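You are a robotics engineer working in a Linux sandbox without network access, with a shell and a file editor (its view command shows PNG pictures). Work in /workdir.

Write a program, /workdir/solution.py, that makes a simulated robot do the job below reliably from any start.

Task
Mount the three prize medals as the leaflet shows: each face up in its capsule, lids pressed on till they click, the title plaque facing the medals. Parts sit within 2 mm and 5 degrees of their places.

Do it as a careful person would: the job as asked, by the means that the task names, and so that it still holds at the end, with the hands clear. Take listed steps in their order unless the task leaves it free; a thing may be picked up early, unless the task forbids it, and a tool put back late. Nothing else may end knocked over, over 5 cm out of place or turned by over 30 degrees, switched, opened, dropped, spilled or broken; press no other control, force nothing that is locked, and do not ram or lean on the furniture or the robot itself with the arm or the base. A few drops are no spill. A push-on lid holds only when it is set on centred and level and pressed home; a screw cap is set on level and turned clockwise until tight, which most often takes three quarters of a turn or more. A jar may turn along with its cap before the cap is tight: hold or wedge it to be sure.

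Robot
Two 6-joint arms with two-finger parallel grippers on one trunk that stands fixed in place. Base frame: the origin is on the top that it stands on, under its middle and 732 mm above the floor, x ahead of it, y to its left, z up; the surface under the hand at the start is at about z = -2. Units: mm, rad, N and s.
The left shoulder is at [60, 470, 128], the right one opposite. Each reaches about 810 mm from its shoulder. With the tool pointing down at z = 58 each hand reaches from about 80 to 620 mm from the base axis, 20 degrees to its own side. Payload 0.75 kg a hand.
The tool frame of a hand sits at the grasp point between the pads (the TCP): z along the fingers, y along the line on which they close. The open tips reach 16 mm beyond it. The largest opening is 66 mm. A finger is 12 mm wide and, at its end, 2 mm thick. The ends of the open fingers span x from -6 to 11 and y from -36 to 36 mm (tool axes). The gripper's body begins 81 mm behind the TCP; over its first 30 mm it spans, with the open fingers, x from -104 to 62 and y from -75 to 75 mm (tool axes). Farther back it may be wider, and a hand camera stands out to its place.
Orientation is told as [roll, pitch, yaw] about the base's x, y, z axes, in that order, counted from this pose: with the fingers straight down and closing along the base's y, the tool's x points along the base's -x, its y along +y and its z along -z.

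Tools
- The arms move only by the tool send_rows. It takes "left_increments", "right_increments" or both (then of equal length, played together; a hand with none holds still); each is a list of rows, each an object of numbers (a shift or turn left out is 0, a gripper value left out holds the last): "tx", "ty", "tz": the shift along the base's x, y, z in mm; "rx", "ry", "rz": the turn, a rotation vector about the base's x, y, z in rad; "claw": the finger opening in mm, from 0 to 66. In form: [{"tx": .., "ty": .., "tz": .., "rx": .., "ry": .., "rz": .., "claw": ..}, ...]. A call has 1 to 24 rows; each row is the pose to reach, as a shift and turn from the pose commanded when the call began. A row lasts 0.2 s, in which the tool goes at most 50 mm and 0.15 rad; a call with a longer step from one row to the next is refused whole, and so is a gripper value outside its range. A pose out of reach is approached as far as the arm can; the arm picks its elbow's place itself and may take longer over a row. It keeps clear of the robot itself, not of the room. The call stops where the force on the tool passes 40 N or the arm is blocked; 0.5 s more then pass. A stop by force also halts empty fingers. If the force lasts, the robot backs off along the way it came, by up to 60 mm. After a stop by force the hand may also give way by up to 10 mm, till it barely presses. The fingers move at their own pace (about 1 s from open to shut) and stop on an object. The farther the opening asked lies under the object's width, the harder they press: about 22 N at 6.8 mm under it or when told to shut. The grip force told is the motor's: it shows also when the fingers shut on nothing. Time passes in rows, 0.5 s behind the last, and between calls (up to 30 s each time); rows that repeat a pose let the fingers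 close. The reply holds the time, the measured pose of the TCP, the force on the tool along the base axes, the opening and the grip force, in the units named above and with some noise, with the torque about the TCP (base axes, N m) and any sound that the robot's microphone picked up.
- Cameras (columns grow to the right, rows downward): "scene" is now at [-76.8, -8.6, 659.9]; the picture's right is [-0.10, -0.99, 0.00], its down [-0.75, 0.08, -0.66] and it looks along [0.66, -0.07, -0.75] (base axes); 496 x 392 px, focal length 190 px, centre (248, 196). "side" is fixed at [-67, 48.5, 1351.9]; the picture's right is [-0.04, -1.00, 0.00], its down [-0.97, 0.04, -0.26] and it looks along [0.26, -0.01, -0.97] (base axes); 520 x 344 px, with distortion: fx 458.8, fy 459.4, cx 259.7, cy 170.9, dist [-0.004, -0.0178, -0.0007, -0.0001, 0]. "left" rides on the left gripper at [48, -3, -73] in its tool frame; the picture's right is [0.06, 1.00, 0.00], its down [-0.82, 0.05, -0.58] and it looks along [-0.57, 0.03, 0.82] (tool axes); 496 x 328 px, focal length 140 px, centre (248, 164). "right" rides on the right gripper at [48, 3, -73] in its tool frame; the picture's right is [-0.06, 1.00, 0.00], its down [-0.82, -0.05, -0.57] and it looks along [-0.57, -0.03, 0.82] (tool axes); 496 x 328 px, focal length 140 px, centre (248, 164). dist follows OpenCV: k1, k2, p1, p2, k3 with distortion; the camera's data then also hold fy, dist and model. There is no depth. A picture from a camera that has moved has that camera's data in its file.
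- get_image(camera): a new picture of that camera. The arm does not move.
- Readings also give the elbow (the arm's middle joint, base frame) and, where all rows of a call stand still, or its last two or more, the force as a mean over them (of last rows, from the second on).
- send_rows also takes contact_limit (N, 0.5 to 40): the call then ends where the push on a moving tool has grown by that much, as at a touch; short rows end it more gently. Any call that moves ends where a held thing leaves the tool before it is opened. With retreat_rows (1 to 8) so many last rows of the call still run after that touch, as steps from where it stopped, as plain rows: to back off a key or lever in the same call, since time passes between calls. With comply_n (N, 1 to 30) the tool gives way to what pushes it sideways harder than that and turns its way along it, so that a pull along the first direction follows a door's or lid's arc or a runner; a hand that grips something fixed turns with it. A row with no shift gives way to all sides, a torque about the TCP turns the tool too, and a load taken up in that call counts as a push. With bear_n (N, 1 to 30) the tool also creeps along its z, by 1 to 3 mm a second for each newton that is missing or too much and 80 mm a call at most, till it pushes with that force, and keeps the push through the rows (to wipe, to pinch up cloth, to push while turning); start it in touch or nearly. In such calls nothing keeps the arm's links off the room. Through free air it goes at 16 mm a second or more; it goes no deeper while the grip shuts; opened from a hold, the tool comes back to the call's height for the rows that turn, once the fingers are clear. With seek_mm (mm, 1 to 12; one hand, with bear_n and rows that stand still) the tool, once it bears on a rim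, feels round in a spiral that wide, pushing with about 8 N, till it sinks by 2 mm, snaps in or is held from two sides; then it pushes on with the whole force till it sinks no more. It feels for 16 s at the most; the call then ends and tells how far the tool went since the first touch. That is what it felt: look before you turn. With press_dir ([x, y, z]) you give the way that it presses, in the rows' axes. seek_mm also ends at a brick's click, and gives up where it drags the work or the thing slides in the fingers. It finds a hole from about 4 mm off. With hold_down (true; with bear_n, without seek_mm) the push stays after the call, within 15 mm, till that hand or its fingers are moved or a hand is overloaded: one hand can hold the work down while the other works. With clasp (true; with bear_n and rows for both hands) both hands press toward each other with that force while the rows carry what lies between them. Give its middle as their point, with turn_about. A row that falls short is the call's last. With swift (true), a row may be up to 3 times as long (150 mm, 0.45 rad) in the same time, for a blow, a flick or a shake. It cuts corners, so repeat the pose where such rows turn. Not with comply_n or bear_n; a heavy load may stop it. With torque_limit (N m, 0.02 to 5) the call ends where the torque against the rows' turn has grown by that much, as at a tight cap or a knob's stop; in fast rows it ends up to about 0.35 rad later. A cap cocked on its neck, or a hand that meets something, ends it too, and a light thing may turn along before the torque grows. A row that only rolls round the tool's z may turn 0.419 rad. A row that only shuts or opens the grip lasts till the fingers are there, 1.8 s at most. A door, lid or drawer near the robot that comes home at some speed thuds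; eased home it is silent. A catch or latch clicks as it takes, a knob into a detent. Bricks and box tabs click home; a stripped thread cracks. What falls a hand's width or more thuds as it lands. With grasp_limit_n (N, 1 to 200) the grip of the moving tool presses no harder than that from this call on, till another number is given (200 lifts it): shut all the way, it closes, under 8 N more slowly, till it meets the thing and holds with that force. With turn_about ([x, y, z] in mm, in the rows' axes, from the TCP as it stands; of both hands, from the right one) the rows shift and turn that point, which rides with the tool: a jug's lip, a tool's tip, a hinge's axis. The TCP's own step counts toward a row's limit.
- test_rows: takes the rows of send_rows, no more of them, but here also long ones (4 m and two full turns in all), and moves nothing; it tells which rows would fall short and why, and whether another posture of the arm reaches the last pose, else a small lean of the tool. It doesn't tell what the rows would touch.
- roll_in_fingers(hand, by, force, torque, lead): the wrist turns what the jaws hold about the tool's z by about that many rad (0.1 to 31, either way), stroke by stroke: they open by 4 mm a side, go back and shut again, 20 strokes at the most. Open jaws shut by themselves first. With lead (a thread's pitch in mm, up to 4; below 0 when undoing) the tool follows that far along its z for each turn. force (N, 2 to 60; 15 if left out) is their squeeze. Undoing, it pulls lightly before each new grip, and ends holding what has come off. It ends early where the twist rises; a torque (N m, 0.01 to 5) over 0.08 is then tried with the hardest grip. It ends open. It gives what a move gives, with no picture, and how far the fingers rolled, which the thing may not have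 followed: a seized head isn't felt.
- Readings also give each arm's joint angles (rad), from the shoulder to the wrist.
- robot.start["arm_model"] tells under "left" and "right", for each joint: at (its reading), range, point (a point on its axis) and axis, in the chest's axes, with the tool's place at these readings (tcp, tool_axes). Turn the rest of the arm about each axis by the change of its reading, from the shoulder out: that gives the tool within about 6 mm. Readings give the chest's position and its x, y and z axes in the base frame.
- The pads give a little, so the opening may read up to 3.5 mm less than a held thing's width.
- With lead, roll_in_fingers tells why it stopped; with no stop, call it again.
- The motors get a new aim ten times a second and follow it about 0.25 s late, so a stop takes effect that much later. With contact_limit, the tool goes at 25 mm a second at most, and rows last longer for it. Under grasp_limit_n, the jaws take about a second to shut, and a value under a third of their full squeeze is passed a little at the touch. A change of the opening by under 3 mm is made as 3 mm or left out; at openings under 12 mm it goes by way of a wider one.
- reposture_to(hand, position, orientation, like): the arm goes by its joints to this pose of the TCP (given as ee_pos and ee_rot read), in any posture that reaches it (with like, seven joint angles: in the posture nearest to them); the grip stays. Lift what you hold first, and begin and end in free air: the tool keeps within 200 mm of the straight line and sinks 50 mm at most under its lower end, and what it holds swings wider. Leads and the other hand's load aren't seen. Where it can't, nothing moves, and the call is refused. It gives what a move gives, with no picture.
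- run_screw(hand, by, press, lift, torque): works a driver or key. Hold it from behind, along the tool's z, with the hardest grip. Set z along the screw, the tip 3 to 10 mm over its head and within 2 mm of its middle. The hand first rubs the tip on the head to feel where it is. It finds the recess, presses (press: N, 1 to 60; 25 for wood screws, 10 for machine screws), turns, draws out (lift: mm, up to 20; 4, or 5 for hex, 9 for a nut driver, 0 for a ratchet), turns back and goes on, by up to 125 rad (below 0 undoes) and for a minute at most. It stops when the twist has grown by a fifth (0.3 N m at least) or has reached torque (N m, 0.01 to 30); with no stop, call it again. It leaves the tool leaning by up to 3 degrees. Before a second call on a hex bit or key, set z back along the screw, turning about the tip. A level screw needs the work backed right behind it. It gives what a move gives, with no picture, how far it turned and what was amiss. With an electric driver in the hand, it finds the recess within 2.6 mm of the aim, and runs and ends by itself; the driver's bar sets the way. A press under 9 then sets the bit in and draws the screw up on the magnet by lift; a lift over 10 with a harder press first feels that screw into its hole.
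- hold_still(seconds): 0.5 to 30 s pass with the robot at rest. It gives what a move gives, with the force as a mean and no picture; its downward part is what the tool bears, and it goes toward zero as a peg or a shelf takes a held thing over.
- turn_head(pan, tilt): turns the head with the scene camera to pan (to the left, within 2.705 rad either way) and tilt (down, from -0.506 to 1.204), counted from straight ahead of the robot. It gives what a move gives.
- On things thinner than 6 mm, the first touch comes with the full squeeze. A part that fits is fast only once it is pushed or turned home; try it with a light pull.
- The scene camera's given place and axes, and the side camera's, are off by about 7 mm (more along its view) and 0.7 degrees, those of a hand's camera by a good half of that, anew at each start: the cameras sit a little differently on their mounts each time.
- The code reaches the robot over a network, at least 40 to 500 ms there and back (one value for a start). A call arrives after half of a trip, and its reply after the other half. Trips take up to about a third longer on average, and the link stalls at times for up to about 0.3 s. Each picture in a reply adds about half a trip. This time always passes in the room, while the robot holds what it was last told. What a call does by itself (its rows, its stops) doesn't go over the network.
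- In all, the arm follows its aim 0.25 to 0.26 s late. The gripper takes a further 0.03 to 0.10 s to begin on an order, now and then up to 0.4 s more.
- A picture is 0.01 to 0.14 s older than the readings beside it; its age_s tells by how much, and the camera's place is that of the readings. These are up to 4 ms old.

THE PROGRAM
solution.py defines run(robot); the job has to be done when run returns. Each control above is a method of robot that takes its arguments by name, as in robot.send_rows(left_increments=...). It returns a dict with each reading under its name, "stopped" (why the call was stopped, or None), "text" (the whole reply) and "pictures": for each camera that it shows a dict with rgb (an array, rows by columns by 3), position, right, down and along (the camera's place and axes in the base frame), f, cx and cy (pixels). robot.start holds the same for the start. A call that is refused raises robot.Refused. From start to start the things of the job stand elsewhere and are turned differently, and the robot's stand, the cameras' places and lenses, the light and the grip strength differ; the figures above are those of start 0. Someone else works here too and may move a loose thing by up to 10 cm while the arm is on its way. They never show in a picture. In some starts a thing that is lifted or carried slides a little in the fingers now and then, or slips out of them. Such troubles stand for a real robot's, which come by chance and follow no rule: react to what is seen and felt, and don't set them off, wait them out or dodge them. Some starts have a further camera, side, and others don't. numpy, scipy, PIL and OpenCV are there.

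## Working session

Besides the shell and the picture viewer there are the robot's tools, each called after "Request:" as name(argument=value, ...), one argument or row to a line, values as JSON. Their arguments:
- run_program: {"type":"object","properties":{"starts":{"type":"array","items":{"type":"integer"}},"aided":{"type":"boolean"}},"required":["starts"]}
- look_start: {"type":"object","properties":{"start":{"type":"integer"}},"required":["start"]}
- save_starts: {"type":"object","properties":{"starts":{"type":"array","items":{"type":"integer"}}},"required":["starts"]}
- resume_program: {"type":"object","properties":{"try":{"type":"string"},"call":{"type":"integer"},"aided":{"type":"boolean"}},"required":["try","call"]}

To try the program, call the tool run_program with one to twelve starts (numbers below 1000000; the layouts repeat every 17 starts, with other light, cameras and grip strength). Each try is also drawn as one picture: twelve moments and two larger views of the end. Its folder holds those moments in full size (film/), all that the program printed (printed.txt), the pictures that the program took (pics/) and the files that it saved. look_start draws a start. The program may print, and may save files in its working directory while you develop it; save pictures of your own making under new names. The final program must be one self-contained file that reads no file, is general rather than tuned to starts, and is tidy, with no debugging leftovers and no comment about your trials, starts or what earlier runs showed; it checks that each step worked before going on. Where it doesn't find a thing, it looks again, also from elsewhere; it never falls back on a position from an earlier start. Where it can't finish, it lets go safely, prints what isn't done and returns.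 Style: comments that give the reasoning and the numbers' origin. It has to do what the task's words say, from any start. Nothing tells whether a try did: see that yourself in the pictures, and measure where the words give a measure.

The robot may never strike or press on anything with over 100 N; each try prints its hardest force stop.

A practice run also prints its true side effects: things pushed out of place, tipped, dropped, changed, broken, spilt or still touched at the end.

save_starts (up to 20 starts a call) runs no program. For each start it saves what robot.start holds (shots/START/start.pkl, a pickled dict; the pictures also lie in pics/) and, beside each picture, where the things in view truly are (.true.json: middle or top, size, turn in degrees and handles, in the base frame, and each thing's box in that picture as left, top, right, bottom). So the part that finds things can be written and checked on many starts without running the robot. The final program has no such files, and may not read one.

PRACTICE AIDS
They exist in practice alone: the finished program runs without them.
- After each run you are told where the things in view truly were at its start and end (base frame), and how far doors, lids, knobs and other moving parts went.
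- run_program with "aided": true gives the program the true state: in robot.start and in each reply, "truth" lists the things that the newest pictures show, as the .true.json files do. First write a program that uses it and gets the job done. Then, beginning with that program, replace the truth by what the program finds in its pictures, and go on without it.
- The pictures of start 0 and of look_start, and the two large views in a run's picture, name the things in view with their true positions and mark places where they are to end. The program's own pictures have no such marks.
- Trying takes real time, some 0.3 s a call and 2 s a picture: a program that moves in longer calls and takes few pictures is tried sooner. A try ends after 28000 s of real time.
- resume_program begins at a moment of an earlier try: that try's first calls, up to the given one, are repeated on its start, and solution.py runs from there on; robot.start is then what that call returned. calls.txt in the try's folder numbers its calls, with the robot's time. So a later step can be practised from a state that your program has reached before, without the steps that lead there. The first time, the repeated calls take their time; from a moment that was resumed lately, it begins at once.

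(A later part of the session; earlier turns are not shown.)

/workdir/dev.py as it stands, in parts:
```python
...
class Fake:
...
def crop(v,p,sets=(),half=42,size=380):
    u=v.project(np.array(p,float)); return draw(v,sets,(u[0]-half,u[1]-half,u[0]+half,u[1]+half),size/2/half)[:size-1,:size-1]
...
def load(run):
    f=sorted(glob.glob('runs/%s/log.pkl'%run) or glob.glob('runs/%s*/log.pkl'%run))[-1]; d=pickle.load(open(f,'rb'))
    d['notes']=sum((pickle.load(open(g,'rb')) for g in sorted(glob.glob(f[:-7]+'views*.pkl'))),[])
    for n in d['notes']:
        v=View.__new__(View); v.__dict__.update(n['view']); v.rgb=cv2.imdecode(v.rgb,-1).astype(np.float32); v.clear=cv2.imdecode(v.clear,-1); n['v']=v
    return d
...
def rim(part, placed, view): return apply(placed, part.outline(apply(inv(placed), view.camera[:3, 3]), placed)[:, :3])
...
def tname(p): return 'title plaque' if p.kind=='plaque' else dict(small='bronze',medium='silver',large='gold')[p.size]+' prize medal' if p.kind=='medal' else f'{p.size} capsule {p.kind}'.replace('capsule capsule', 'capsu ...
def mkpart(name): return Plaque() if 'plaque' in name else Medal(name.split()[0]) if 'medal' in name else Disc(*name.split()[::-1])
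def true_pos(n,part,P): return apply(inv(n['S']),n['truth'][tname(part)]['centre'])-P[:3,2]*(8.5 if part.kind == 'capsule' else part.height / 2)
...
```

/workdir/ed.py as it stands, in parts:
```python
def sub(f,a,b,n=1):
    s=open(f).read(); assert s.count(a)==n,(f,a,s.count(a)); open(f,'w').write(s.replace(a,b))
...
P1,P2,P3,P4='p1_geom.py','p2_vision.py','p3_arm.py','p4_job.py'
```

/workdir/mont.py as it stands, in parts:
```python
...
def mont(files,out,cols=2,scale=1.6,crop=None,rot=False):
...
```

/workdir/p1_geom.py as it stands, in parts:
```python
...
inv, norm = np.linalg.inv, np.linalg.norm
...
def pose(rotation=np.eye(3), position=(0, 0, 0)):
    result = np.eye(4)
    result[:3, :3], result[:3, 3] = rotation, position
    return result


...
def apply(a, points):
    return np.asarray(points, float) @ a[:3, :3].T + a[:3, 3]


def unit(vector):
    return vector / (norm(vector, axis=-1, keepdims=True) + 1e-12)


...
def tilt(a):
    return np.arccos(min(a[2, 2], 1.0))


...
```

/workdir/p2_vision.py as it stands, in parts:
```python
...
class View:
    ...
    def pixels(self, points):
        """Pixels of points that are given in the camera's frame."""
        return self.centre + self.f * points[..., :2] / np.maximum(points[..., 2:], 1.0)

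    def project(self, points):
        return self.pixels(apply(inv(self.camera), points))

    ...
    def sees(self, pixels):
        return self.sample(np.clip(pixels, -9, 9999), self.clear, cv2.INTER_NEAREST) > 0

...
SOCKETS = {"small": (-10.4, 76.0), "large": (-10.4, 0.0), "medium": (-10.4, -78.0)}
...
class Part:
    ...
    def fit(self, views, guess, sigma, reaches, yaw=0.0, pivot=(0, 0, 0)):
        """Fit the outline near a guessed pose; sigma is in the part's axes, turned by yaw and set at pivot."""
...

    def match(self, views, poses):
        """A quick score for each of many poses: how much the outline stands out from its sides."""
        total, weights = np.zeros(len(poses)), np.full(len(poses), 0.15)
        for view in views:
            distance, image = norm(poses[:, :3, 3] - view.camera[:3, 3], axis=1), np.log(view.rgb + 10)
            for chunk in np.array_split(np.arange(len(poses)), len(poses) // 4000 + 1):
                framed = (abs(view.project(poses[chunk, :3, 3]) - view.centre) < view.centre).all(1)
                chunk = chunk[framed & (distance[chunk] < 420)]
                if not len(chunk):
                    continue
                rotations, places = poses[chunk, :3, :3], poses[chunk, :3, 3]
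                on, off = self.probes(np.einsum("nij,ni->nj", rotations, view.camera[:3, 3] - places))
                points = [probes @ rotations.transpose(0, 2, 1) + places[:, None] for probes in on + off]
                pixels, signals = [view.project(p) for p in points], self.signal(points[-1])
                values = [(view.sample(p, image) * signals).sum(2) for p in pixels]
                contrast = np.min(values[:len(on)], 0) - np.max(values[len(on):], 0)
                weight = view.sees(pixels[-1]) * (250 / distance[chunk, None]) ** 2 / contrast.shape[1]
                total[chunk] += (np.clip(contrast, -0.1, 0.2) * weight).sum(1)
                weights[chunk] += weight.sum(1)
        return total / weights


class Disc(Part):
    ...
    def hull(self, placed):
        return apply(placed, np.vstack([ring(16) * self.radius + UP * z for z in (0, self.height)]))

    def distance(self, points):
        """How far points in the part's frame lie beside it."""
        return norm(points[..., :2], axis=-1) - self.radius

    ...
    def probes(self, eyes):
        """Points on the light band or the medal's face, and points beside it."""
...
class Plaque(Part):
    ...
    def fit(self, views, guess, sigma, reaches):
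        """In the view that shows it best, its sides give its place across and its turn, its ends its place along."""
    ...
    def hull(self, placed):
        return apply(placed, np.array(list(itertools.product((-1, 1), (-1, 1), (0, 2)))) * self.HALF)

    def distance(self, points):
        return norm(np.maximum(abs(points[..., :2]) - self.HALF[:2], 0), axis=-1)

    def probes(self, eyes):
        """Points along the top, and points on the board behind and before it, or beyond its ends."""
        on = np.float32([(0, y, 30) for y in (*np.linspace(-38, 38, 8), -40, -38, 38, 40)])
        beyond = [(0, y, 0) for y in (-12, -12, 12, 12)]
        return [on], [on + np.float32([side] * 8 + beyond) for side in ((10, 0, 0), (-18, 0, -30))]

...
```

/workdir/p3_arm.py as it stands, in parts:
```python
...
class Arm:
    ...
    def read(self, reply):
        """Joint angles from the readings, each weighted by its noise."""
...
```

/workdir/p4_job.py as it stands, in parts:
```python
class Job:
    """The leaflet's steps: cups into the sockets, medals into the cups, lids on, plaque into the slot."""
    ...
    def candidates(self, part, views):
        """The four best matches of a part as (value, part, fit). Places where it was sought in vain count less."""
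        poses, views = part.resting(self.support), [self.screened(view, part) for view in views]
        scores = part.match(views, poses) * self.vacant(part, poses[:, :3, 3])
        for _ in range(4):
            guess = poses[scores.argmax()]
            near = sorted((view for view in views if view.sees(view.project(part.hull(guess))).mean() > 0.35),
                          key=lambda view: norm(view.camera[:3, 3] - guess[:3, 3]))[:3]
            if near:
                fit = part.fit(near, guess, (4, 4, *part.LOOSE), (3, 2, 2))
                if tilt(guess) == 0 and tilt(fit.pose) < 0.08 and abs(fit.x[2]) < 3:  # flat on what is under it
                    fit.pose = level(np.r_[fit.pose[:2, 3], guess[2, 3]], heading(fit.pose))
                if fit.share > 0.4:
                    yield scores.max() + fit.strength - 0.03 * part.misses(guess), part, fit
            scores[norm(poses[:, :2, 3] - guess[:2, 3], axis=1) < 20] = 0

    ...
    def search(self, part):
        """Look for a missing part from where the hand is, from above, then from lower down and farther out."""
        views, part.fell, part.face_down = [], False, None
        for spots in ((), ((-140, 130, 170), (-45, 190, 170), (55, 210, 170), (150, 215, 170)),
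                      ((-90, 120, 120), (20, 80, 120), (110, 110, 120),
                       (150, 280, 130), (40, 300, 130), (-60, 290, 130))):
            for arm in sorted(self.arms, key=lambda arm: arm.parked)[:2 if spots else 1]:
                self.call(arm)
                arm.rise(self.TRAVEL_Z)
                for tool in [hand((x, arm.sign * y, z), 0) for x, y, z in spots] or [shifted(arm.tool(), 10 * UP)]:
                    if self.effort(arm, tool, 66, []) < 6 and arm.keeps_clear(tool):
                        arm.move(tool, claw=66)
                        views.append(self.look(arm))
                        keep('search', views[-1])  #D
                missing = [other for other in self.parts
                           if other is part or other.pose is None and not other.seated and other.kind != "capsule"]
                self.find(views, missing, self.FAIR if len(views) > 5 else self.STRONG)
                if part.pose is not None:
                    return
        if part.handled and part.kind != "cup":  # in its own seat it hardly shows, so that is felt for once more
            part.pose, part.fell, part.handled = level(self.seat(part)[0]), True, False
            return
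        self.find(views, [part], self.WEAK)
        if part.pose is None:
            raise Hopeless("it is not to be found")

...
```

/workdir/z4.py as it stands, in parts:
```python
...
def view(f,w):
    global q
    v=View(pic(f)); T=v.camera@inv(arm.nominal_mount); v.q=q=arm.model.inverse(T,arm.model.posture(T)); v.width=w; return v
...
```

```bash
cd /workdir && ls runs | tail -20 && ls runs/036_start202 keep/035_start202 && grep -n "found\|TROUBLE\|PLAN small cup" runs/036_start202/notes.txt | head -40 && df -h . | tail -1
```

```text
034_start195
034_start196
034_start197
034_start198
034_start199
035_start200
035_start201
035_start202
035_start203
035_start204
035_start205
035_start206
035_start207
035_start208
035_start209
035_start210
035_start211
036_start202
036_start208
036_start209
keep/035_start202:
calls.txt
film
film.png
pics
printed.txt
solution.py

runs/036_start202:
calls.txt
film
film.png
log.pkl
notes.txt
pics
printed.txt
solution.py
views00.pkl
views01.pkl
views02.pkl
8:24 found large cup 0.39 0.99 at [ 20.4 156.8   0. ] t0.0 TRUE [ 21.9 157.9  -0.1] t0
9:24 found medium lid 0.36 0.88 at [ 113.8 -292.9    0. ] t0.0 TRUE [ 114.5 -294.9   -0.1] t0
10:24 found small medal 0.36 0.98 at [109.6  -0.3   9. ] t0.0 TRUE [110.1   0.3   8.9] t0 y0
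11:24 found medium cup 0.35 0.81 at [ 53.8 242.5   0. ] t0.0 TRUE [ 55.1 242.9  -0.1] t0
12:24 found small lid 0.35 0.89 at [ 102.8 -181.1    0. ] t0.0 TRUE [ 104.4 -181.3   -0.1] t0
13:24 found large medal 0.34 0.95 at [109.8 -90.4   9. ] t0.0 TRUE [109.8 -90.2   8.9] t0 y0
14:24 found medium medal 0.32 0.89 at [110.2  95.    9. ] t0.0 TRUE [110.1  94.9   8.9] t0 y0
15:24 found large lid 0.23 0.69 at [ -59.6 -292.4    1.2] t8.2 TRUE [ -62.3 -292.2   -0.1] t12
16:24 found title plaque 0.20 0.83 at [133.1 215.    0. ] t0.0 TRUE [134.4 215.1   0.4] t0 y0
32:99 found small cup 0.14 0.77 at [121.5 312.5   0.1] t44.6 TRUE [124.4 311.7  -1.7] t44
33:99 PLAN small cup 1.57 left yaw 58.02 lean 0.12 direct True
/dev/vda        252G   12G   70G  15% /
```

```bash
cd /workdir && cat > w1.py <<'E'
exec(open('dev.py').read())
d=load('036_start202'); P=mkpart('small cup')
N=[n for n in d['notes'] if n['tag'] in('survey','search','measure') and n['n']<=106]
T=[n for n in d['notes'] if n['tag']=='measure' and n.get('name')=='small cup']
print([(n['n'],n['fit'][:3,3],tilt(n['fit'])*57.3) for n in T])
G=T[1]['fit']; ims=[]
for n in N:
    v=n['v']
    if v.sees(v.project(P.hull(G))).mean()>.3 and norm(v.camera[:3,3]-G[:3,3])<330:
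        f=P.fit([v],G,(2,2,1,.02,.02,.001),(3,2,2))
        print(n['n'],n['tag'],v.camera[:3,3],'match %.3f'%P.match([v],f.pose[None])[0],'share %.2f str %.3f'%(f.share,f.strength))
        ims.append(crop(v,G[:3,3],[rim(P,f.pose,v)[::2]],140*40/norm(v.camera[:3,3]-G[:3,3]),300))
mont(ims[:15],'v/a.png',5,1)
E
python3 w1.py
```

```text
[(101, array([122.27, 312.53,  -0.52]), np.float64(45.62088382028244)), (104, array([121.29, 312.31,  -1.19]), np.float64(45.09256679838409))]
24 survey [-10.31 138.46 180.1 ] match -0.046 share 0.79 str 0.124Traceback (most recent call last):
  File "/workdir/w1.py", line 12, in <module>
    ims.append(crop(v,G[:3,3],[rim(P,f.pose,v)[::2]],140*40/norm(v.camera[:3,3]-G[:3,3]),300))
               ~~~~^^^^^^^^^^^^^^^^^^^^^^^^^^^^^^^^^^^^^^^^^^^^^^^^^^^^^^^^^^^^^^^^^^^^^^^^^^
  File "<string>", line 31, in crop
  File "<string>", line 18, in draw
ValueError: operands could not be broadcast together with shapes (3,) (2,) 
```

View /workdir/v/a.png

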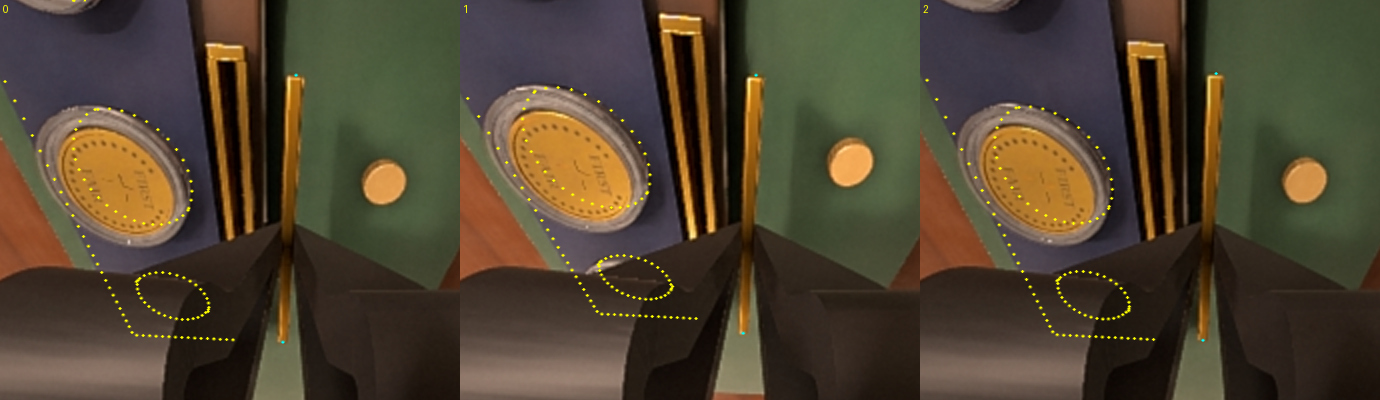

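```bash
cd /workdir && sed -i 's/\[rim(P,f.pose,v)\[::2\]\]/[v.project(rim(P,f.pose,v)[::2])]/' w1.py && python3 w1.py
```

```text
[(101, array([122.27, 312.53,  -0.52]), np.float64(45.62088382028244)), (104, array([121.29, 312.31,  -1.19]), np.float64(45.09256679838409))]
24 survey [-10.31 138.46 180.1 ] match -0.046 share 0.79 str 0.124
24 survey [ 97.48 210.97 259.22] match 0.031 share 0.73 str 0.099
27 measure [-17.73 200.81 164.98] match -0.016 share 0.56 str 0.094
60 search [  9.23 207.29 268.13] match 0.017 share 0.71 str 0.112
62 search [105.02 215.25 268.68] match 0.035 share 0.77 str 0.104
93 search [ 64.84 108.12 219.24] match -0.046 share 0.51 str 0.078
95 search [105.68 278.75 226.12] match 0.169 share 0.91 str 0.167
97 search [ -5.54 297.59 229.28] match 0.162 share 0.90 str 0.155
99 search [-107.8   287.14  227.84] match 0.005 share 0.71 str 0.105
101 measure [ 96.04 348.49 172.99] match 0.182 share 0.99 str 0.188
104 measure [ 94.86 349.75 117.01] match 0.192 share 1.00 str 0.189
```

View /workdir/v/a.png

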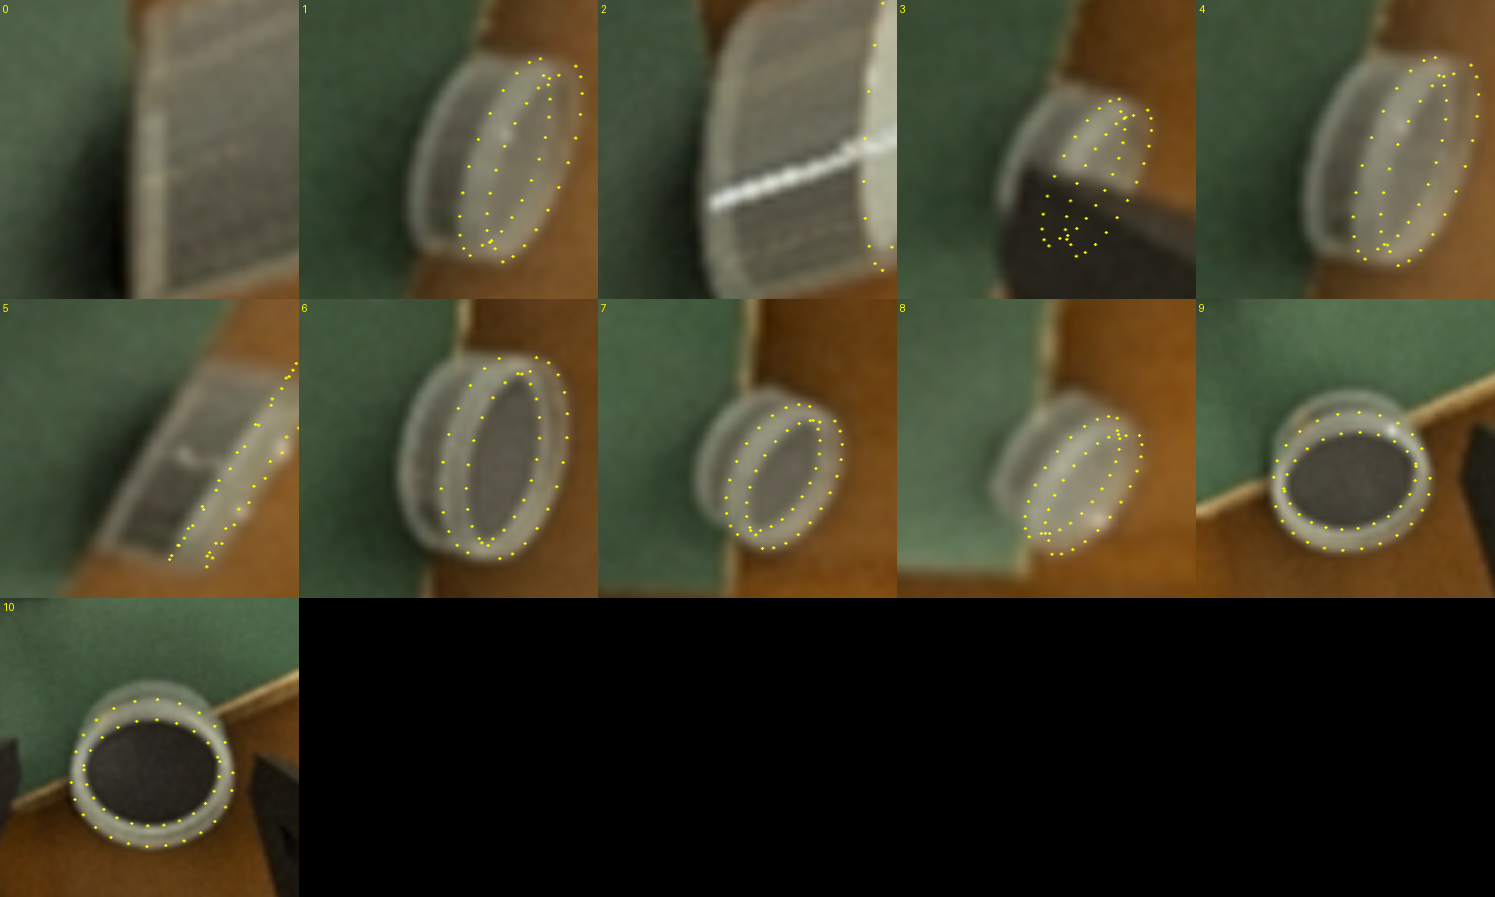

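```bash
cd /workdir && cat t4.py; echo ----; cat z1.py; echo ----; cat z2.py; cat ed.py; python3 t10.py 030 031 032 033 034 > o1.txt 2>&1; cat o1.txt
```

```text
exec(open('dev.py').read())
import time
for r in sys.argv[1:]:
    d=load(r); J=Job(Fake(d['start'])); V=[n['v'] for n in d['notes'] if n['tag']=='survey']; n=[n for n in d['notes'] if n['S'] is not None][0]
    got=[]; note=lambda *a:got.append(a); t0=time.time()
    J.find(V,[p for p in J.parts if p.kind!='capsule'],.18)
    n0=[m for m in d['notes'] if m['tag']=='survey'][0]; n0['S']=n['S']
    print(r,'%.0fs'%(time.time()-t0),*['%s%s %.2f/%.1f'%(p.size[0],p.kind[0],[g[2] for g in got if g[1]==p.name][0],norm(p.pose[:3,3]-true_pos(n0,p,p.pose))) if p.pose is not None else 'MISSING '+p.name for p in J.parts if p.kind!='capsule'])
----
exec(open('dev.py').read())
d=load(sys.argv[1]); P=Plaque(); ims=[]
for m in d['notes']:
    if int(sys.argv[2])<=m['n']<=int(sys.argv[3]) and m['tag'] in('pre','measure','held'):
        v=m['v']; g=m['poses'][P.name]; f=Part.fit(P,[v],g,(1.5,1.5,.3,.005,.005,.01),(3,2,2)); print(m['n'],m['tag'],f.share,P.ends(v,f.pose))
        ims.append(crop(v,apply(g,(0,0,25)),[v.project(rim(P,f.pose,v)),v.project(apply(f.pose,[(0,-43.7,32),(0,43.7,32)]))],70,420))
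mont(ims[:3],'v/a.png',3,1)
----
# collect all plaque views into plq.pkl
exec(open('dev.py').read())
O=[]
for r in sorted(glob.glob('runs/02[4-9]_*')+glob.glob('runs/03[0-6]_*')):
    if not glob.glob(r+'/views*') or not glob.glob(r+'/log.pkl'): continue
    N=sum((pickle.load(open(g,'rb')) for g in sorted(glob.glob(r+'/views*.pkl'))[-3:]),[]); pre=None
    for i,m in enumerate(N):
        if m['tag']=='pre': pre=m; last=[k for k in N[max(i-4,0):i] if k['tag']=='measure'][-2:]
        if m['held'] and 'plaque' in m['held'][0][0] and pre is not None:
            if 'run' not in pre:
                for k in last+[pre]: k['run']=r[5:]; O.append(k)
            h=inv(pre['view']['tool'])@pre['poses']['title plaque']; g=m['held'][0][1]
            f=gap(g,h)*(1,0,1,0,1,0); m['h0']=pose(turn(f[3:])@g[:3,:3],g[:3,3]+f[:3]); m['run']=r[5:]; O.append(m)
print(len(O))
for i in range(0,len(O),100): pickle.dump(O[i:i+100],open('keep/plq%02d.pkl'%(i//100),'wb'))
def sub(f,a,b,n=1):
    s=open(f).read(); assert s.count(a)==n,(f,a,s.count(a)); open(f,'w').write(s.replace(a,b))
def between(f,a,b,new):
    s=open(f).read(); i=s.index(a); j=s.index(b,i); open(f,'w').write(s[:i]+new+s[j:])
P1,P2,P3,P4='p1_geom.py','p2_vision.py','p3_arm.py','p4_job.py'
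030_start150 tp:1/1
030_start153 lc:1/1 lm:1/1
030_start160 ll:1/1
030_start161 mc:5/7 sm:9/38 sm:9/19 mm:1/38
030_start162 ll:1/1
030_start165 mm:1/1
031_start161 mc:5/7 ll:19/19
031_start165 mm:1/1
031_start170 mc:1/1
031_start172
031_start173 lc:1/1
031_start174 lc:1/1 mc:1/1 lm:1/1
031_start175 mm:1/1
031_start176 ll:1/1
031_start177 sc:1/1
031_start178 mc:5/7 mc:1/1 mc:1/1 !!-1mm t0 mc:1/1 !!-1mm t0 mc:1/1 !!-1mm t0 mc:19/19 !!-1mm t0
032_start180 mc:1/1 mc:1/1 lm:1/1 lm:1/1 sm:1/1 sm:1/1 mm:1/1 ll:1/1 sl:1/1 ml:1/1 tp:21/42 !!-1mm t90
032_start181 lc:21/21 sc:1/1 mc:1/1 lm:1/1 sm:1/1 ll:1/1 sl:1/1 tp:1/1
032_start182 lc:1/1 sc:1/1 mc:1/1 lm:1/1 sm:1/1 sm:9/9 mm:1/1 sl:1/1 ml:1/1 tp:9/9
032_start183 mc:1/1 lm:1/1 sm:1/1 mm:9/9 ll:1/42 sl:1/1 ml:1/1 !!63mm t48 ml:9/21 ml:1/1 !!61mm t48 ml:1/21 tp:1/1
032_start184 lc:1/1 mc:1/1 lm:1/1 mm:9/9 !!-1mm t53 ll:1/1 sl:1/15 tp:1/1
032_start185 sc:1/1 mc:1/1 lm:1/1 sm:1/1 mm:1/1 ll:1/42 sl:1/1 ml:1/1 tp:9/9
033_start186 sl:1/1
033_start187 ll:1/1 sl:1/1
034_start189 sm:1/1 sl:5/5 tp:1/1
034_start194 ml:1/1 ml:1/1
```

```bash
cd /workdir && grep -h "TROUBLE" runs/02[3-9]_*/notes.txt runs/03[01346]_*/notes.txt | sed -E 's/^[0-9]+ TROUBLE \w+ //' | cut -c1-90 | sort | uniq -c | sort -rn | head -40; ls -d runs/02[3-9]_* runs/03[01346]_* | wc -l; grep -B6 -A6 "TROUBLE title" runs/030_start150/notes.txt runs/034_start189/notes.txt | cut -c1-220
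```

```text
     38 medal Trouble('there is no room to turn it over')
     23 lid Trouble('it does not go into its seat')
     23 cup Trouble('it is not where it was')
     15 medal Trouble('there is no room to put it down')
     10 lid Trouble('it is not where it was')
      6 plaque Trouble('it does not show between the fingers')
      5 plaque Trouble('the arm stopped: stopped in row 5 (left hand): the held thing left the too
      5 medal Trouble('the arm stopped: stopped in row 5 (right hand): the held thing left the too
      3 medal Trouble('the arm stopped: stopped in row 5 (left hand): the held thing left the tool
      3 cup Trouble('it is not in the fingers')
      2 plaque Trouble('out of reach')
      2 plaque Trouble('it does not go into its seat')
      2 medal Trouble('the arm stopped: stopped in row 3 (right hand): the held thing left the too
      2 medal Trouble('out of reach')
      2 medal Trouble('it does not go into its seat')
      2 lid Trouble('the arm stopped: stopped in row 8 (right hand): the held thing left the tool;
      2 lid Trouble('the arm stopped: out of reach')
      2 lid Trouble('it lies otherwise than planned')
      2 cup Trouble('the arm stopped: stopped in row 5 (left hand): the held thing left the tool; 
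      2 cup Trouble('it lies otherwise than planned')
      2 cup Trouble('it does not show between the fingers')
      1 plaque Trouble('the arm stopped: stopped in row 9 (left hand): the held thing left the too
      1 plaque Trouble('the arm stopped: stopped in row 11 (left hand): the held thing left the to
      1 plaque Trouble('the arm stopped: stopped in row 10 (left hand): the held thing left the to
      1 plaque Trouble('it is not where it was')
      1 medal Trouble('the arm stopped: stopped in row 8 (left hand): the held thing left the tool
      1 medal Trouble('the arm stopped: stopped in row 7 (right hand): the held thing left the too
      1 medal Trouble('the arm stopped: stopped in row 6 (left hand): the held thing left the tool
      1 medal Trouble('the arm stopped: stopped in row 4 (left hand): the held thing left the tool
      1 medal Trouble('the arm stopped: stopped in row 16 (left hand): the held thing left the too
      1 medal Trouble('the arm stopped: stopped in row 13 (left hand): the held thing left the too
      1 medal Trouble('the arm stopped: stopped in row 12 (right hand): the held thing left the to
      1 medal Trouble('the arm stopped: stopped in row 12 (left hand): the held thing left the too
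      1 medal Trouble('the arm stopped: stopped in row 10 (right hand): the held thing left the to
      1 medal Trouble('the arm stopped: stopped in row 1 (right hand): the held thing left the too
      1 medal Trouble('the arm stopped: out of reach')
      1 medal Trouble('it is not where it was')
      1 medal Trouble('it is not in the fingers')
      1 lid Trouble('the arm stopped: stopped in row 9 (right hand): the held thing left the tool;
      1 lid Trouble('the arm stopped: stopped in row 6 (right hand): the held thing left the tool;
107
runs/030_start150/notes.txt-516   measure 0.95 19 at [132.2 212.3   0. ] t0.0 TRUE [131.4 215.1  -0.6] t0 y0 [(3, 4), (57, 59)]
runs/030_start150/notes.txt-519   free fit [132.3 213.    0. ] 0.00 0.85
runs/030_start150/notes.txt-519   measure 0.95 19 at [132.4 213.1   0. ] t0.0 TRUE [131.4 215.1  -0.6] t0 y0 [(0, 0), (41, 41)]
runs/030_start150/notes.txt-521   pre [ 0.1 -0.   0. ] 0.85 err [ 0.8 -0.4  0.7] miss [ 0.1 -2.2  5.3  0.9 -4.  -5.8] trim [ 3.1 -1.   2.6 -0.1 -0.6 -3.9]
runs/030_start150/notes.txt-523   grip 3.20 jump [-0.7  0.9  0.1]
runs/030_start150/notes.txt-524    !! send_rows None stopped in row 5 (left hand): the held thing left the tool; the commanded pose is now the measured one
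runs/030_start150/notes.txt:524 TROUBLE title plaque Trouble('the arm stopped: stopped in row 5 (left hand): the held thing left the tool; the commanded pose is now the measured one')
runs/030_start150/notes.txt-532 found title plaque 0.33 0.85 at [132.3 214.    0. ] t0.0 TRUE [132.3 216.3  -0.6] t0 y0
runs/030_start150/notes.txt-532 PLAN title plaque 1.75 left yaw -90.09 lean 0.12 direct True
runs/030_start150/notes.txt-534   free fit [132.4 213.9   0. ] 0.00 0.95
runs/030_start150/notes.txt-534   measure 0.90 18 at [132.3 214.    0. ] t0.0 TRUE [132.3 216.3  -0.6] t0 y0 [(3, 4), (57, 59)]
runs/030_start150/notes.txt-537   free fit [132.4 214.4   0. ] 0.00 0.85
runs/030_start150/notes.txt-537   measure 0.85 17 at [132.3 214.4   0. ] t0.0 TRUE [132.3 216.3  -0.6] t0 y0 [(0, 0), (41, 41)]
--
runs/034_start189/notes.txt-511   measure 0.70 14 at [131.9 215.5  -0. ] t0.1 TRUE [131.7 214.9  -0.6] t0 y0 [(0, 0), (57, 57)]
runs/034_start189/notes.txt-514   free fit [132.2 215.4  -0. ] 0.73 0.85
runs/034_start189/notes.txt-514   measure 0.85 17 at [131.9 215.4  -0. ] t0.1 TRUE [131.7 214.9  -0.6] t0 y0 [(0, 0), (41, 41)]
runs/034_start189/notes.txt-516   pre [ 0.1 -0.  -0. ] 0.60 err [ 0.5 -0.1  0.2] miss [ 0.2 -0.6  0.3  0.2 -0.1 -1.1] trim [ 0.2  1.2  1.9 -0.9 -3.4  0.7]
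runs/034_start189/notes.txt-518   grip 3.30 jump [-0.3 -0.6 -0.5]
runs/034_start189/notes.txt-519    !! send_rows None stopped in row 5 (left hand): the held thing left the tool; the commanded pose is now the measured one
runs/034_start189/notes.txt:519 TROUBLE title plaque Trouble('the arm stopped: stopped in row 5 (left hand): the held thing left the tool; the commanded pose is now the measured one')
runs/034_start189/notes.txt-527 found title plaque 0.32 0.90 at [131.6 215.1   0. ] t0.0 TRUE [131.7 214.9  -0.6] t0 y1
runs/034_start189/notes.txt-527 PLAN title plaque 1.26 left yaw -89.32 lean 0.00 direct True
runs/034_start189/notes.txt-529   free fit [131.6 215.3  -0. ] 0.53 0.95
runs/034_start189/notes.txt-529   measure 0.95 19 at [131.5 215.1  -0. ] t0.1 TRUE [131.7 214.9  -0.6] t0 y1 [(0, 0), (59, 59)]
runs/034_start189/notes.txt-532   free fit [131.8 215.   -0. ] 0.59 0.95
runs/034_start189/notes.txt-532   measure 0.90 18 at [131.6 215.1  -0. ] t0.1 TRUE [131.7 214.9  -0.6] t0 y1 [(0, 0), (42, 42)]
```

```bash
cd /workdir && grep "TROUBLE title" runs/02[3-9]_*/notes.txt runs/03[01346]_*/notes.txt | cut -c1-150; for r in $(grep -l "TROUBLE title plaque.*row \(9\|10\|11\) " runs/0*/notes.txt); do echo == $r; grep -B7 -A4 "TROUBLE title plaque.*row \(9\|10\|11\) " $r | cut -c1-200; done
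```

```text
runs/023_start103/notes.txt:480 TROUBLE title plaque Trouble('the arm stopped: stopped in row 5 (left hand): the held thing left the tool; the command
runs/024_start114/notes.txt:559 TROUBLE title plaque Trouble('it does not go into its seat')
runs/024_start114/notes.txt:649 TROUBLE title plaque Trouble('it does not go into its seat')
runs/024_start114/notes.txt:650 TROUBLE title plaque Trouble('the arm stopped: stopped in row 11 (left hand): the held thing left the tool; the comman
runs/024_start116/notes.txt:437 TROUBLE title plaque Trouble('the arm stopped: stopped in row 5 (left hand): the held thing left the tool; the command
runs/024_start120/notes.txt:397 TROUBLE title plaque Trouble('the arm stopped: stopped in row 9 (left hand): the held thing left the tool; the command
runs/024_start120/notes.txt:459 TROUBLE title plaque Trouble('the arm stopped: stopped in row 10 (left hand): the held thing left the tool; the comman
runs/027_start153/notes.txt:429 TROUBLE title plaque Trouble('the arm stopped: stopped in row 5 (left hand): the held thing left the tool; the command
runs/030_start150/notes.txt:524 TROUBLE title plaque Trouble('the arm stopped: stopped in row 5 (left hand): the held thing left the tool; the command
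runs/034_start189/notes.txt:519 TROUBLE title plaque Trouble('the arm stopped: stopped in row 5 (left hand): the held thing left the tool; the command
runs/036_start209/notes.txt:377 TROUBLE title plaque Trouble('it does not show between the fingers')
runs/036_start209/notes.txt:387 TROUBLE title plaque Trouble('it does not show between the fingers')
runs/036_start209/notes.txt:395 TROUBLE title plaque Trouble('it does not show between the fingers')
runs/036_start209/notes.txt:403 TROUBLE title plaque Trouble('it does not show between the fingers')
runs/036_start209/notes.txt:411 TROUBLE title plaque Trouble('it does not show between the fingers')
runs/036_start209/notes.txt:423 TROUBLE title plaque Trouble('it does not show between the fingers')
runs/036_start209/notes.txt:437 TROUBLE title plaque Trouble('out of reach')
runs/036_start209/notes.txt:437 TROUBLE title plaque Trouble('out of reach')
runs/036_start209/notes.txt:447 TROUBLE title plaque Trouble('it is not where it was')
== runs/024_start114/notes.txt
642   hover [-0.7  1. ] 1.25 [0.4 0.2 0.3] at [39.4 -3.1 32.2] t6.0 TRUE [ 38.3 -11.1  29.5] t7 y1 [(9, 9), (16, 16)]
644   hover [-0.2 -0.4] 2.72 [ 0.1 -0.1  0. ] at [40.  -4.7 33.7] t6.4 TRUE [ 39.5 -12.1  30.5] t8 y0 [(10, 10), (15, 16)]
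645   bite [ 0.1  1.8 -6.1] F [-3.4  6.7  0.4]
646   slid [ 0.1  7.7 -6.5] of [-0.  8. -0.] F [-0.5  3.2  2.5]
648   sunk [0.1 3.8 8.5] tips 45.19 F [-4.6 10.2 12.8] at [38.9  3.8 24.5] t3.7 TRUE [38.6 -3.4 20.4] t7 y0
649 TROUBLE title plaque Trouble('it does not go into its seat')
650    !! send_rows None stopped in row 11 (left hand): the held thing left the tool; the commanded pose is now the measured one
650 TROUBLE title plaque Trouble('the arm stopped: stopped in row 11 (left hand): the held thing left the tool; the commanded pose is now the measured one')
704   touch -4.54 F [0.9 0.3 2. ] at [38.8  0.  16. ] t0.0 TRUE [22.2 -8.8 16.4] t32 y0
749 HOPELESS title plaque Hopeless('it is not to be found')
752   verify 0.90 [-0.8  0.3 -0.7] at [-11.2   0.3  15.3] t2.2 TRUE [-11.5   0.7  15.9] t0 [(56, 73), (30, 35)]
754   verify 0.93 [ 0.6 -0.7 -0.4] at [-9.8 75.3 15.6] t1.5 TRUE [-9.9 75.6 15.9] t0 [(46, 53), (24, 30)]
== runs/024_start120/notes.txt
388   free fit [131.9 216.3  -0. ] 0.01 0.56
388   measure 0.62 20 at [131.9 216.4  -0. ] t0.0 TRUE [132.8 214.9   0.4] t0 y0 [(0, 0), (41, 41)]
390   pre [ 0.1 -0.  -0. ] 0.62 err [-1.6 -1.9  0.2] miss [-3.8  1.1 -1.5 -2.4  1.6 -2.2] trim [-1.5  2.1 -1.  -1.6  1.5 -2.6]
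392   pre [ 0.2  0.  -0. ] 0.53 err [ 0.6  1.  -0.5] miss [ 1.6  1.8 -4.2  3.   6.2 -2.9] trim [-0.5  3.2 -3.5  0.2  5.2 -4.4]
394   grip 3.20 jump [ 0.  -0.6  0.1]
396   held [ 6.2  0.  34.9] d [ 0.1 -0.  -0. ] True at [132.3 217.5  22.4] t0.3 TRUE [132.8 216.   22.4] t0 y0 [(0, 0), (21, 21)]
397    !! send_rows None stopped in row 9 (left hand): the held thing left the tool; the commanded pose is now the measured one
397 TROUBLE title plaque Trouble('the arm stopped: stopped in row 9 (left hand): the held thing left the tool; the commanded pose is now the measured one')
404 found title plaque 0.27 0.72 at [118.9 172.4  -0. ] t0.2 TRUE [118.4 169.4   0.4] t0 y1
404 PLAN title plaque 0.99 left yaw -89.47 lean 0.12 direct True
406   free fit [118.6 170.    0. ] 0.21 0.78
406   measure 0.88 28 at [118.3 170.1   0. ] t0.0 TRUE [118.4 169.4   0.4] t0 y1 [(0, 0), (54, 55)]
--
447   bite [-1.1  0.3 -1.1] F [-1.   4.1  2.9]
448   slid [-2.8  6.9 -2.5] of [-0.  8. -0.] F [-0.8  0.2  4.2]
450   sunk [-3.3  4.1  9.7] tips 45.73 F [-3.9  7.1 10.3] at [35.5  4.1 25.7] t3.8 TRUE [34.7  4.4 26.4] t0 y0
453   held [ 7.8  0.  35.9] d [ 1.4 -0.2  2.5] True at [63.2 -1.2 48.1] t4.0 TRUE [63.1 -1.7 48.4] t3 y1 [(9, 9), (16, 16)]
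456   hover [-0.9 -0.4] 2.44 [ 0.1  0.2 -0. ] at [38.7 -4.8 33.4] t6.4 TRUE [38.1 -5.2 34.5] t5 y0 [(8, 8), (15, 15)]
458   hover [0.2 0.9] -1.22 [0.2 0.3 0.1] at [39.5 -2.9 29.8] t6.2 TRUE [39.  -4.1 30.5] t5 y1 [(8, 8), (13, 13)]
459    !! send_rows None stopped in row 10 (left hand): the held thing left the tool; the commanded pose is now the measured one
459 TROUBLE title plaque Trouble('the arm stopped: stopped in row 10 (left hand): the held thing left the tool; the commanded pose is now the measured one')
470   touch 5.75 F [-1.  -3.5 14.2] at [38.8  0.  16. ] t0.0 TRUE [39.1 -1.4 21.4] t7 y0
478   centred at [38.8  0.  16. ] t0.0 TRUE [39.1 -2.4 21.4] t7 y0
485   centred at [38.8  0.  16. ] t0.0 TRUE [39.   0.6 16.4] t0 y0
490   touch -0.27 F [-0.4 -2.   7.8] at [38.8  0.  16. ] t0.0 TRUE [39.   0.6 16.4] t0 y0
== runs/032_start180/notes.txt
935   free fit [131.1 213.8   0. ] 0.02 0.80
935   measure 0.75 15 at [131.1 213.7   0. ] t0.0 TRUE [132.4 215.3  -0.6] t0 y0 [(4, 5), (58, 58)]
938   free fit [131.1 214.3   0. ] 0.00 0.80
938   measure 0.85 17 at [130.9 214.3   0. ] t0.0 TRUE [132.4 215.3  -0.6] t0 y0 [(0, 0), (39, 39)]
940   pre [ 0.3 -0.   0. ] 0.75 err [-0.5 -0.7 -1.2] miss [-3.3 -0.6 -3.9  1.9  6.7  0.4] trim [ 1.  -1.   1.8  0.4 -1.3 -1.9]
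942   grip 3.50 jump [-0.1  0.1 -0. ]
944   held [ 3.9  0.  34.3] d [-0.  -0.  -0.4] True at [132.2 213.7  26.6] t0.7 TRUE [132.6 215.2  26.4] t1 y0 [(0, 0), (9, 9)]
946 TROUBLE title plaque Trouble('TEST left the tool row 11 of 19')
1003   touch -8.50 F [-1.9  5.3  0.8] at [38.8  0.  16. ] t0.0 TRUE [ 67.2  72.6 -14.6] t90 y1
1052 HOPELESS title plaque Hopeless('it is not to be found')
1055   verify 0.84 [-1.  -0.4  0.8] at [-11.4  -0.4  16.8] t3.7 TRUE [-10.8  -0.1  15.9] t0 [(50, 54), (34, 35)]
1060   touch 0.11 F [-0.3  2.2  8. ] at [-11.   -1.   16.1] t0.0 TRUE [-10.5  -0.6  15.9] t0
```

```bash
cd /workdir && python3 t4.py 031_start16{1,5} 031_start17{0,1,2,3,4,5,6,7,8,9} 034_start18{8,9} 034_start19{0,1,2,3,4,5,6,7,8,9} 036_start202 > o2.txt 2>&1; cat o2.txt
cat > e.py <<'E'
from ed import *
sub(P2,'''                on, off = self.probes(np.einsum("nij,ni->nj", rotations, view.camera[:3, 3] - places))
''','''                eyes = np.einsum("nij,ni->nj", rotations, view.camera[:3, 3] - places)
                on, off = self.probes(eyes)
''')
sub(P2,'''                weight = view.sees(pixels[-1]) * (250 / distance[chunk, None]) ** 2 / contrast.shape[1]
''','''                weight = view.sees(pixels[-1]) * self.worth(eyes)[:, None] / contrast.shape[1]
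''')
sub(P2,'''    def match(self, views, poses):
''','''    def worth(self, eyes):
        """How much a view counts: the nearer the more, but little from under 30 degrees, where the outlines merge."""
        return (250 / norm(eyes, axis=-1) * np.clip(4 * unit(eyes)[..., 2] - 1.4, 0.2, 1)) ** 2

    def match(self, views, poses):
''')
sub(P4,'''            near = sorted((view for view in views if view.sees(view.project(part.hull(guess))).mean() > 0.35),
                          key=lambda view: norm(view.camera[:3, 3] - guess[:3, 3]))[:3]
''','''            near = sorted((view for view in views if view.sees(view.project(part.hull(guess))).mean() > 0.35),
                          key=lambda view: -part.worth(apply(inv(guess), view.camera[:3, 3])))[:3]
''')
sub(P4,"(150, 280, 130), (40, 300, 130), (-60, 290, 130))):","(150, 300, 130), (60, 350, 130), (-60, 310, 130))):")
E
python3 e.py; grep -n "def unit" -A3 p1_geom.py
```

```text
031_start161 20s lc 0.34/4.0 sc 0.34/0.5 MISSING medium cup lm 0.33/0.6 sm 0.35/0.3 mm 0.30/0.6 ll 0.26/2.5 sl 0.37/3.3 ml 0.36/0.8 tp 0.24/1.0
031_start165 17s lc 0.34/4.1 sc 0.29/1.7 mc 0.39/1.4 lm 0.38/0.8 sm 0.37/0.3 mm 0.37/0.2 ll 0.32/0.9 sl 0.37/3.9 ml 0.36/0.4 tp 0.30/1.1
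031_start170 18s lc 0.38/0.7 sc 0.35/0.4 mc 0.33/0.3 lm 0.35/0.6 sm 0.34/0.6 mm 0.33/0.1 ll 0.23/2.4 sl 0.38/1.8 ml 0.28/1.8 tp 0.25/1.9
031_start171 19s lc 0.37/1.9 MISSING small cup mc 0.25/1.0 lm 0.31/0.5 sm 0.34/0.4 mm 0.29/0.8 ll 0.22/2.7 sl 0.31/6.2 ml 0.25/2.2 tp 0.27/1.7
031_start172 17s lc 0.33/3.5 sc 0.33/3.8 mc 0.31/3.2 lm 0.34/0.6 sm 0.36/0.2 mm 0.32/0.2 ll 0.27/2.5 sl 0.37/3.7 ml 0.24/2.4 tp 0.29/1.3
031_start173 19s lc 0.35/1.5 sc 0.19/4.8 mc 0.37/4.0 lm 0.37/0.2 sm 0.36/0.4 mm 0.34/0.7 MISSING large lid sl 0.37/0.5 ml 0.33/1.0 tp 0.29/1.6
031_start174 18s lc 0.39/1.0 sc 0.34/4.2 mc 0.37/4.3 lm 0.35/0.2 sm 0.33/0.5 mm 0.33/0.6 ll 0.37/2.1 sl 0.39/2.9 ml 0.28/2.3 tp 0.27/2.0
031_start175 18s lc 0.32/1.0 sc 0.23/2.0 mc 0.30/1.3 lm 0.35/0.5 sm 0.36/0.2 mm 0.30/0.2 ll 0.26/1.9 sl 0.35/5.0 ml 0.34/1.1 tp 0.29/3.2
031_start176 18s lc 0.34/2.1 sc 0.38/1.3 mc 0.35/2.5 lm 0.34/0.5 sm 0.34/0.8 mm 0.31/0.5 ll 0.24/0.5 sl 0.35/3.2 ml 0.30/0.4 tp 0.29/1.3
031_start177 19s lc 0.34/0.5 sc 0.38/0.7 mc 0.28/1.0 lm 0.33/0.4 sm 0.30/0.8 mm 0.29/0.2 ll 0.25/1.0 sl 0.37/3.8 ml 0.35/4.0 MISSING title plaque
031_start178 19s lc 0.35/2.3 sc 0.33/1.9 MISSING medium cup lm 0.36/0.5 sm 0.35/0.5 mm 0.33/0.2 ll 0.27/2.2 sl 0.37/5.5 ml 0.35/1.0 tp 0.31/2.5
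031_start179 17s lc 0.39/1.3 sc 0.35/2.2 mc 0.35/2.1 lm 0.33/0.6 sm 0.31/0.8 mm 0.29/0.5 ll 0.30/2.8 sl 0.36/2.9 ml 0.30/4.5 tp 0.28/2.0
034_start188 20s lc 0.38/1.8 sc 0.26/3.1 mc 0.28/1.3 lm 0.35/0.4 sm 0.34/0.4 mm 0.33/0.2 ll 0.23/0.9 sl 0.34/4.5 ml 0.27/2.1 MISSING title plaque
034_start189 18s lc 0.37/1.7 sc 0.36/0.7 mc 0.29/2.9 lm 0.34/0.3 sm 0.35/0.1 mm 0.32/0.2 ll 0.26/3.2 sl 0.37/3.8 ml 0.27/2.2 tp 0.24/3.5
034_start190 20s lc 0.37/1.0 sc 0.21/3.6 mc 0.35/2.4 lm 0.35/0.7 sm 0.35/0.9 mm 0.34/0.2 MISSING large lid sl 0.38/1.8 ml 0.33/3.8 tp 0.23/2.4
034_start191 18s lc 0.39/0.8 sc 0.35/3.1 mc 0.39/2.3 lm 0.33/0.2 sm 0.35/0.2 mm 0.34/1.0 ll 0.34/1.0 sl 0.32/0.3 ml 0.24/1.4 tp 0.28/2.6
034_start192 18s lc 0.38/1.6 sc 0.35/2.2 mc 0.36/1.0 lm 0.36/0.4 sm 0.35/0.3 mm 0.32/0.9 ll 0.24/4.2 sl 0.34/5.1 ml 0.33/1.8 tp 0.26/1.2
034_start193 18s lc 0.35/3.8 sc 0.38/1.4 mc 0.38/4.5 lm 0.36/0.3 sm 0.36/0.5 mm 0.33/0.7 ll 0.29/4.5 sl 0.37/3.1 ml 0.34/0.4 tp 0.33/3.3
034_start194 18s lc 0.35/3.3 sc 0.38/0.9 mc 0.27/1.0 lm 0.34/0.2 sm 0.34/0.4 mm 0.31/0.3 ll 0.25/1.8 sl 0.36/2.1 ml 0.34/2.4 tp 0.32/2.3
034_start195 17s lc 0.35/1.5 sc 0.32/0.4 mc 0.18/1.8 lm 0.33/0.9 sm 0.33/0.7 mm 0.29/0.2 ll 0.28/3.3 sl 0.35/5.5 ml 0.32/0.7 tp 0.28/1.1
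034_start196 18s lc 0.39/1.1 sc 0.35/4.1 mc 0.36/2.6 lm 0.35/0.6 sm 0.33/1.0 mm 0.31/0.2 ll 0.30/3.1 sl 0.38/3.3 ml 0.32/5.2 tp 0.27/2.2
034_start197 18s lc 0.38/0.6 sc 0.37/1.4 mc 0.36/3.2 lm 0.34/0.6 sm 0.33/0.9 mm 0.33/0.3 ll 0.29/1.5 sl 0.33/1.9 ml 0.25/1.7 tp 0.29/1.0
034_start198 17s lc 0.35/0.7 sc 0.25/5.2 mc 0.28/2.8 lm 0.35/0.5 sm 0.34/0.7 mm 0.31/0.3 ll 0.27/2.3 sl 0.37/2.7 ml 0.34/0.7 tp 0.29/2.9
034_start199 17s lc 0.31/5.9 sc 0.33/1.2 mc 0.36/2.2 lm 0.34/0.9 sm 0.34/0.5 mm 0.29/2.4 ll 0.32/0.4 sl 0.36/4.3 ml 0.34/0.6 tp 0.26/1.9
036_start202 20s lc 0.39/1.9 MISSING small cup mc 0.35/1.3 lm 0.34/0.2 sm 0.36/0.9 mm 0.32/0.2 ll 0.23/3.0 sl 0.35/1.6 ml 0.36/2.1 tp 0.20/1.4
56:def unit(vector):
57-    return vector / (norm(vector, axis=-1, keepdims=True) + 1e-12)
58-
59-
```

```bash
cd /workdir && (python3 t4.py 031_start16{1,5} 031_start17{0,1,2,3,4,5,6,7,8,9} 034_start18{8,9} 034_start19{0,1,2,3,4,5,6,7,8,9} 036_start202 > o3.txt 2>&1 &) ; cat > w2.py <<'E'
# replay the searches of parts that the survey missed
exec(open('dev.py').read())
for r in sys.argv[1:]:
    d=load(r); groups=[]; prev=None
    for n in d['notes']:
        if n['tag']=='search':
            if prev!='search': groups.append([])
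            groups[-1].append(n)
        prev=n['tag']
    for N in groups[:1]:
        J=Job(Fake(d['start']))
        for p in J.parts: p.pose=N[0]['poses'][p.name]
        for p in J.parts: p.seated=bool(p.pose is not None and p.kind!='plaque' and norm(p.pose[:2,3]-SOCKETS[p.size])<4)
        caps=[p.size for p in J.parts if p.kind=='capsule' and p.pose is not None]
        for P in [p for p in J.parts if p.pose is None and p.kind!='capsule' and p.size not in caps]:
            out=[]
            for m in sorted({1,min(5,len(N)),min(9,len(N)),min(15,len(N)),len(N)}):
                C=sorted(J.candidates(P,[n['v'] for n in N[:m]]),key=lambda c:-c[0])[:2]
                out.append('%d: '%m+' '.join('%.2f/%.2f/%.0fmm t%d'%(v,f.share,norm(f.pose[:3,3]-true_pos(N[-1],P,f.pose)),tilt(f.pose)*57.3) for v,p,f in C))
            print(r,P.name,'t%d'%N[-1]['truth'][tname(P)]['tilt'],' | '.join(out),flush=True)
E
python3 w2.py 036_start202 031_start161 031_start171 031_start173 031_start177 031_start178 034_start188 034_start190; sleep 200; cat o3.txt
```

```text
036_start202 small cup t44 1: 0.11/0.50/376mm t8 | 5:  | 9: 0.08/0.45/651mm t16 | 15: 0.09/0.49/159mm t54 | 21: 0.17/0.77/3mm t44
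031_start161 medium cup t21 1: 
031_start171 small cup t25 1:  | 4: 0.31/0.99/1mm t25 0.14/0.61/319mm t44
031_start173 large cup t15 1: 0.36/0.99/1mm t15 0.11/0.51/111mm t7
031_start173 large lid t16 1: 0.29/1.00/425mm t15 0.10/0.56/232mm t0
031_start177 small cup t0 1: 0.35/0.98/1mm t0 0.14/0.49/169mm t7
031_start177 title plaque t0 1: 
031_start178 medium cup t21 1: 
034_start188 title plaque t0 1: 0.23/0.42/371mm t0 | 5:  | 9: 0.32/0.95/1mm t0 0.15/0.50/5mm t0
034_start190 large lid t16 1:  | 5: 0.11/0.43/319mm t6 | 9: 0.21/0.78/2mm t15
```

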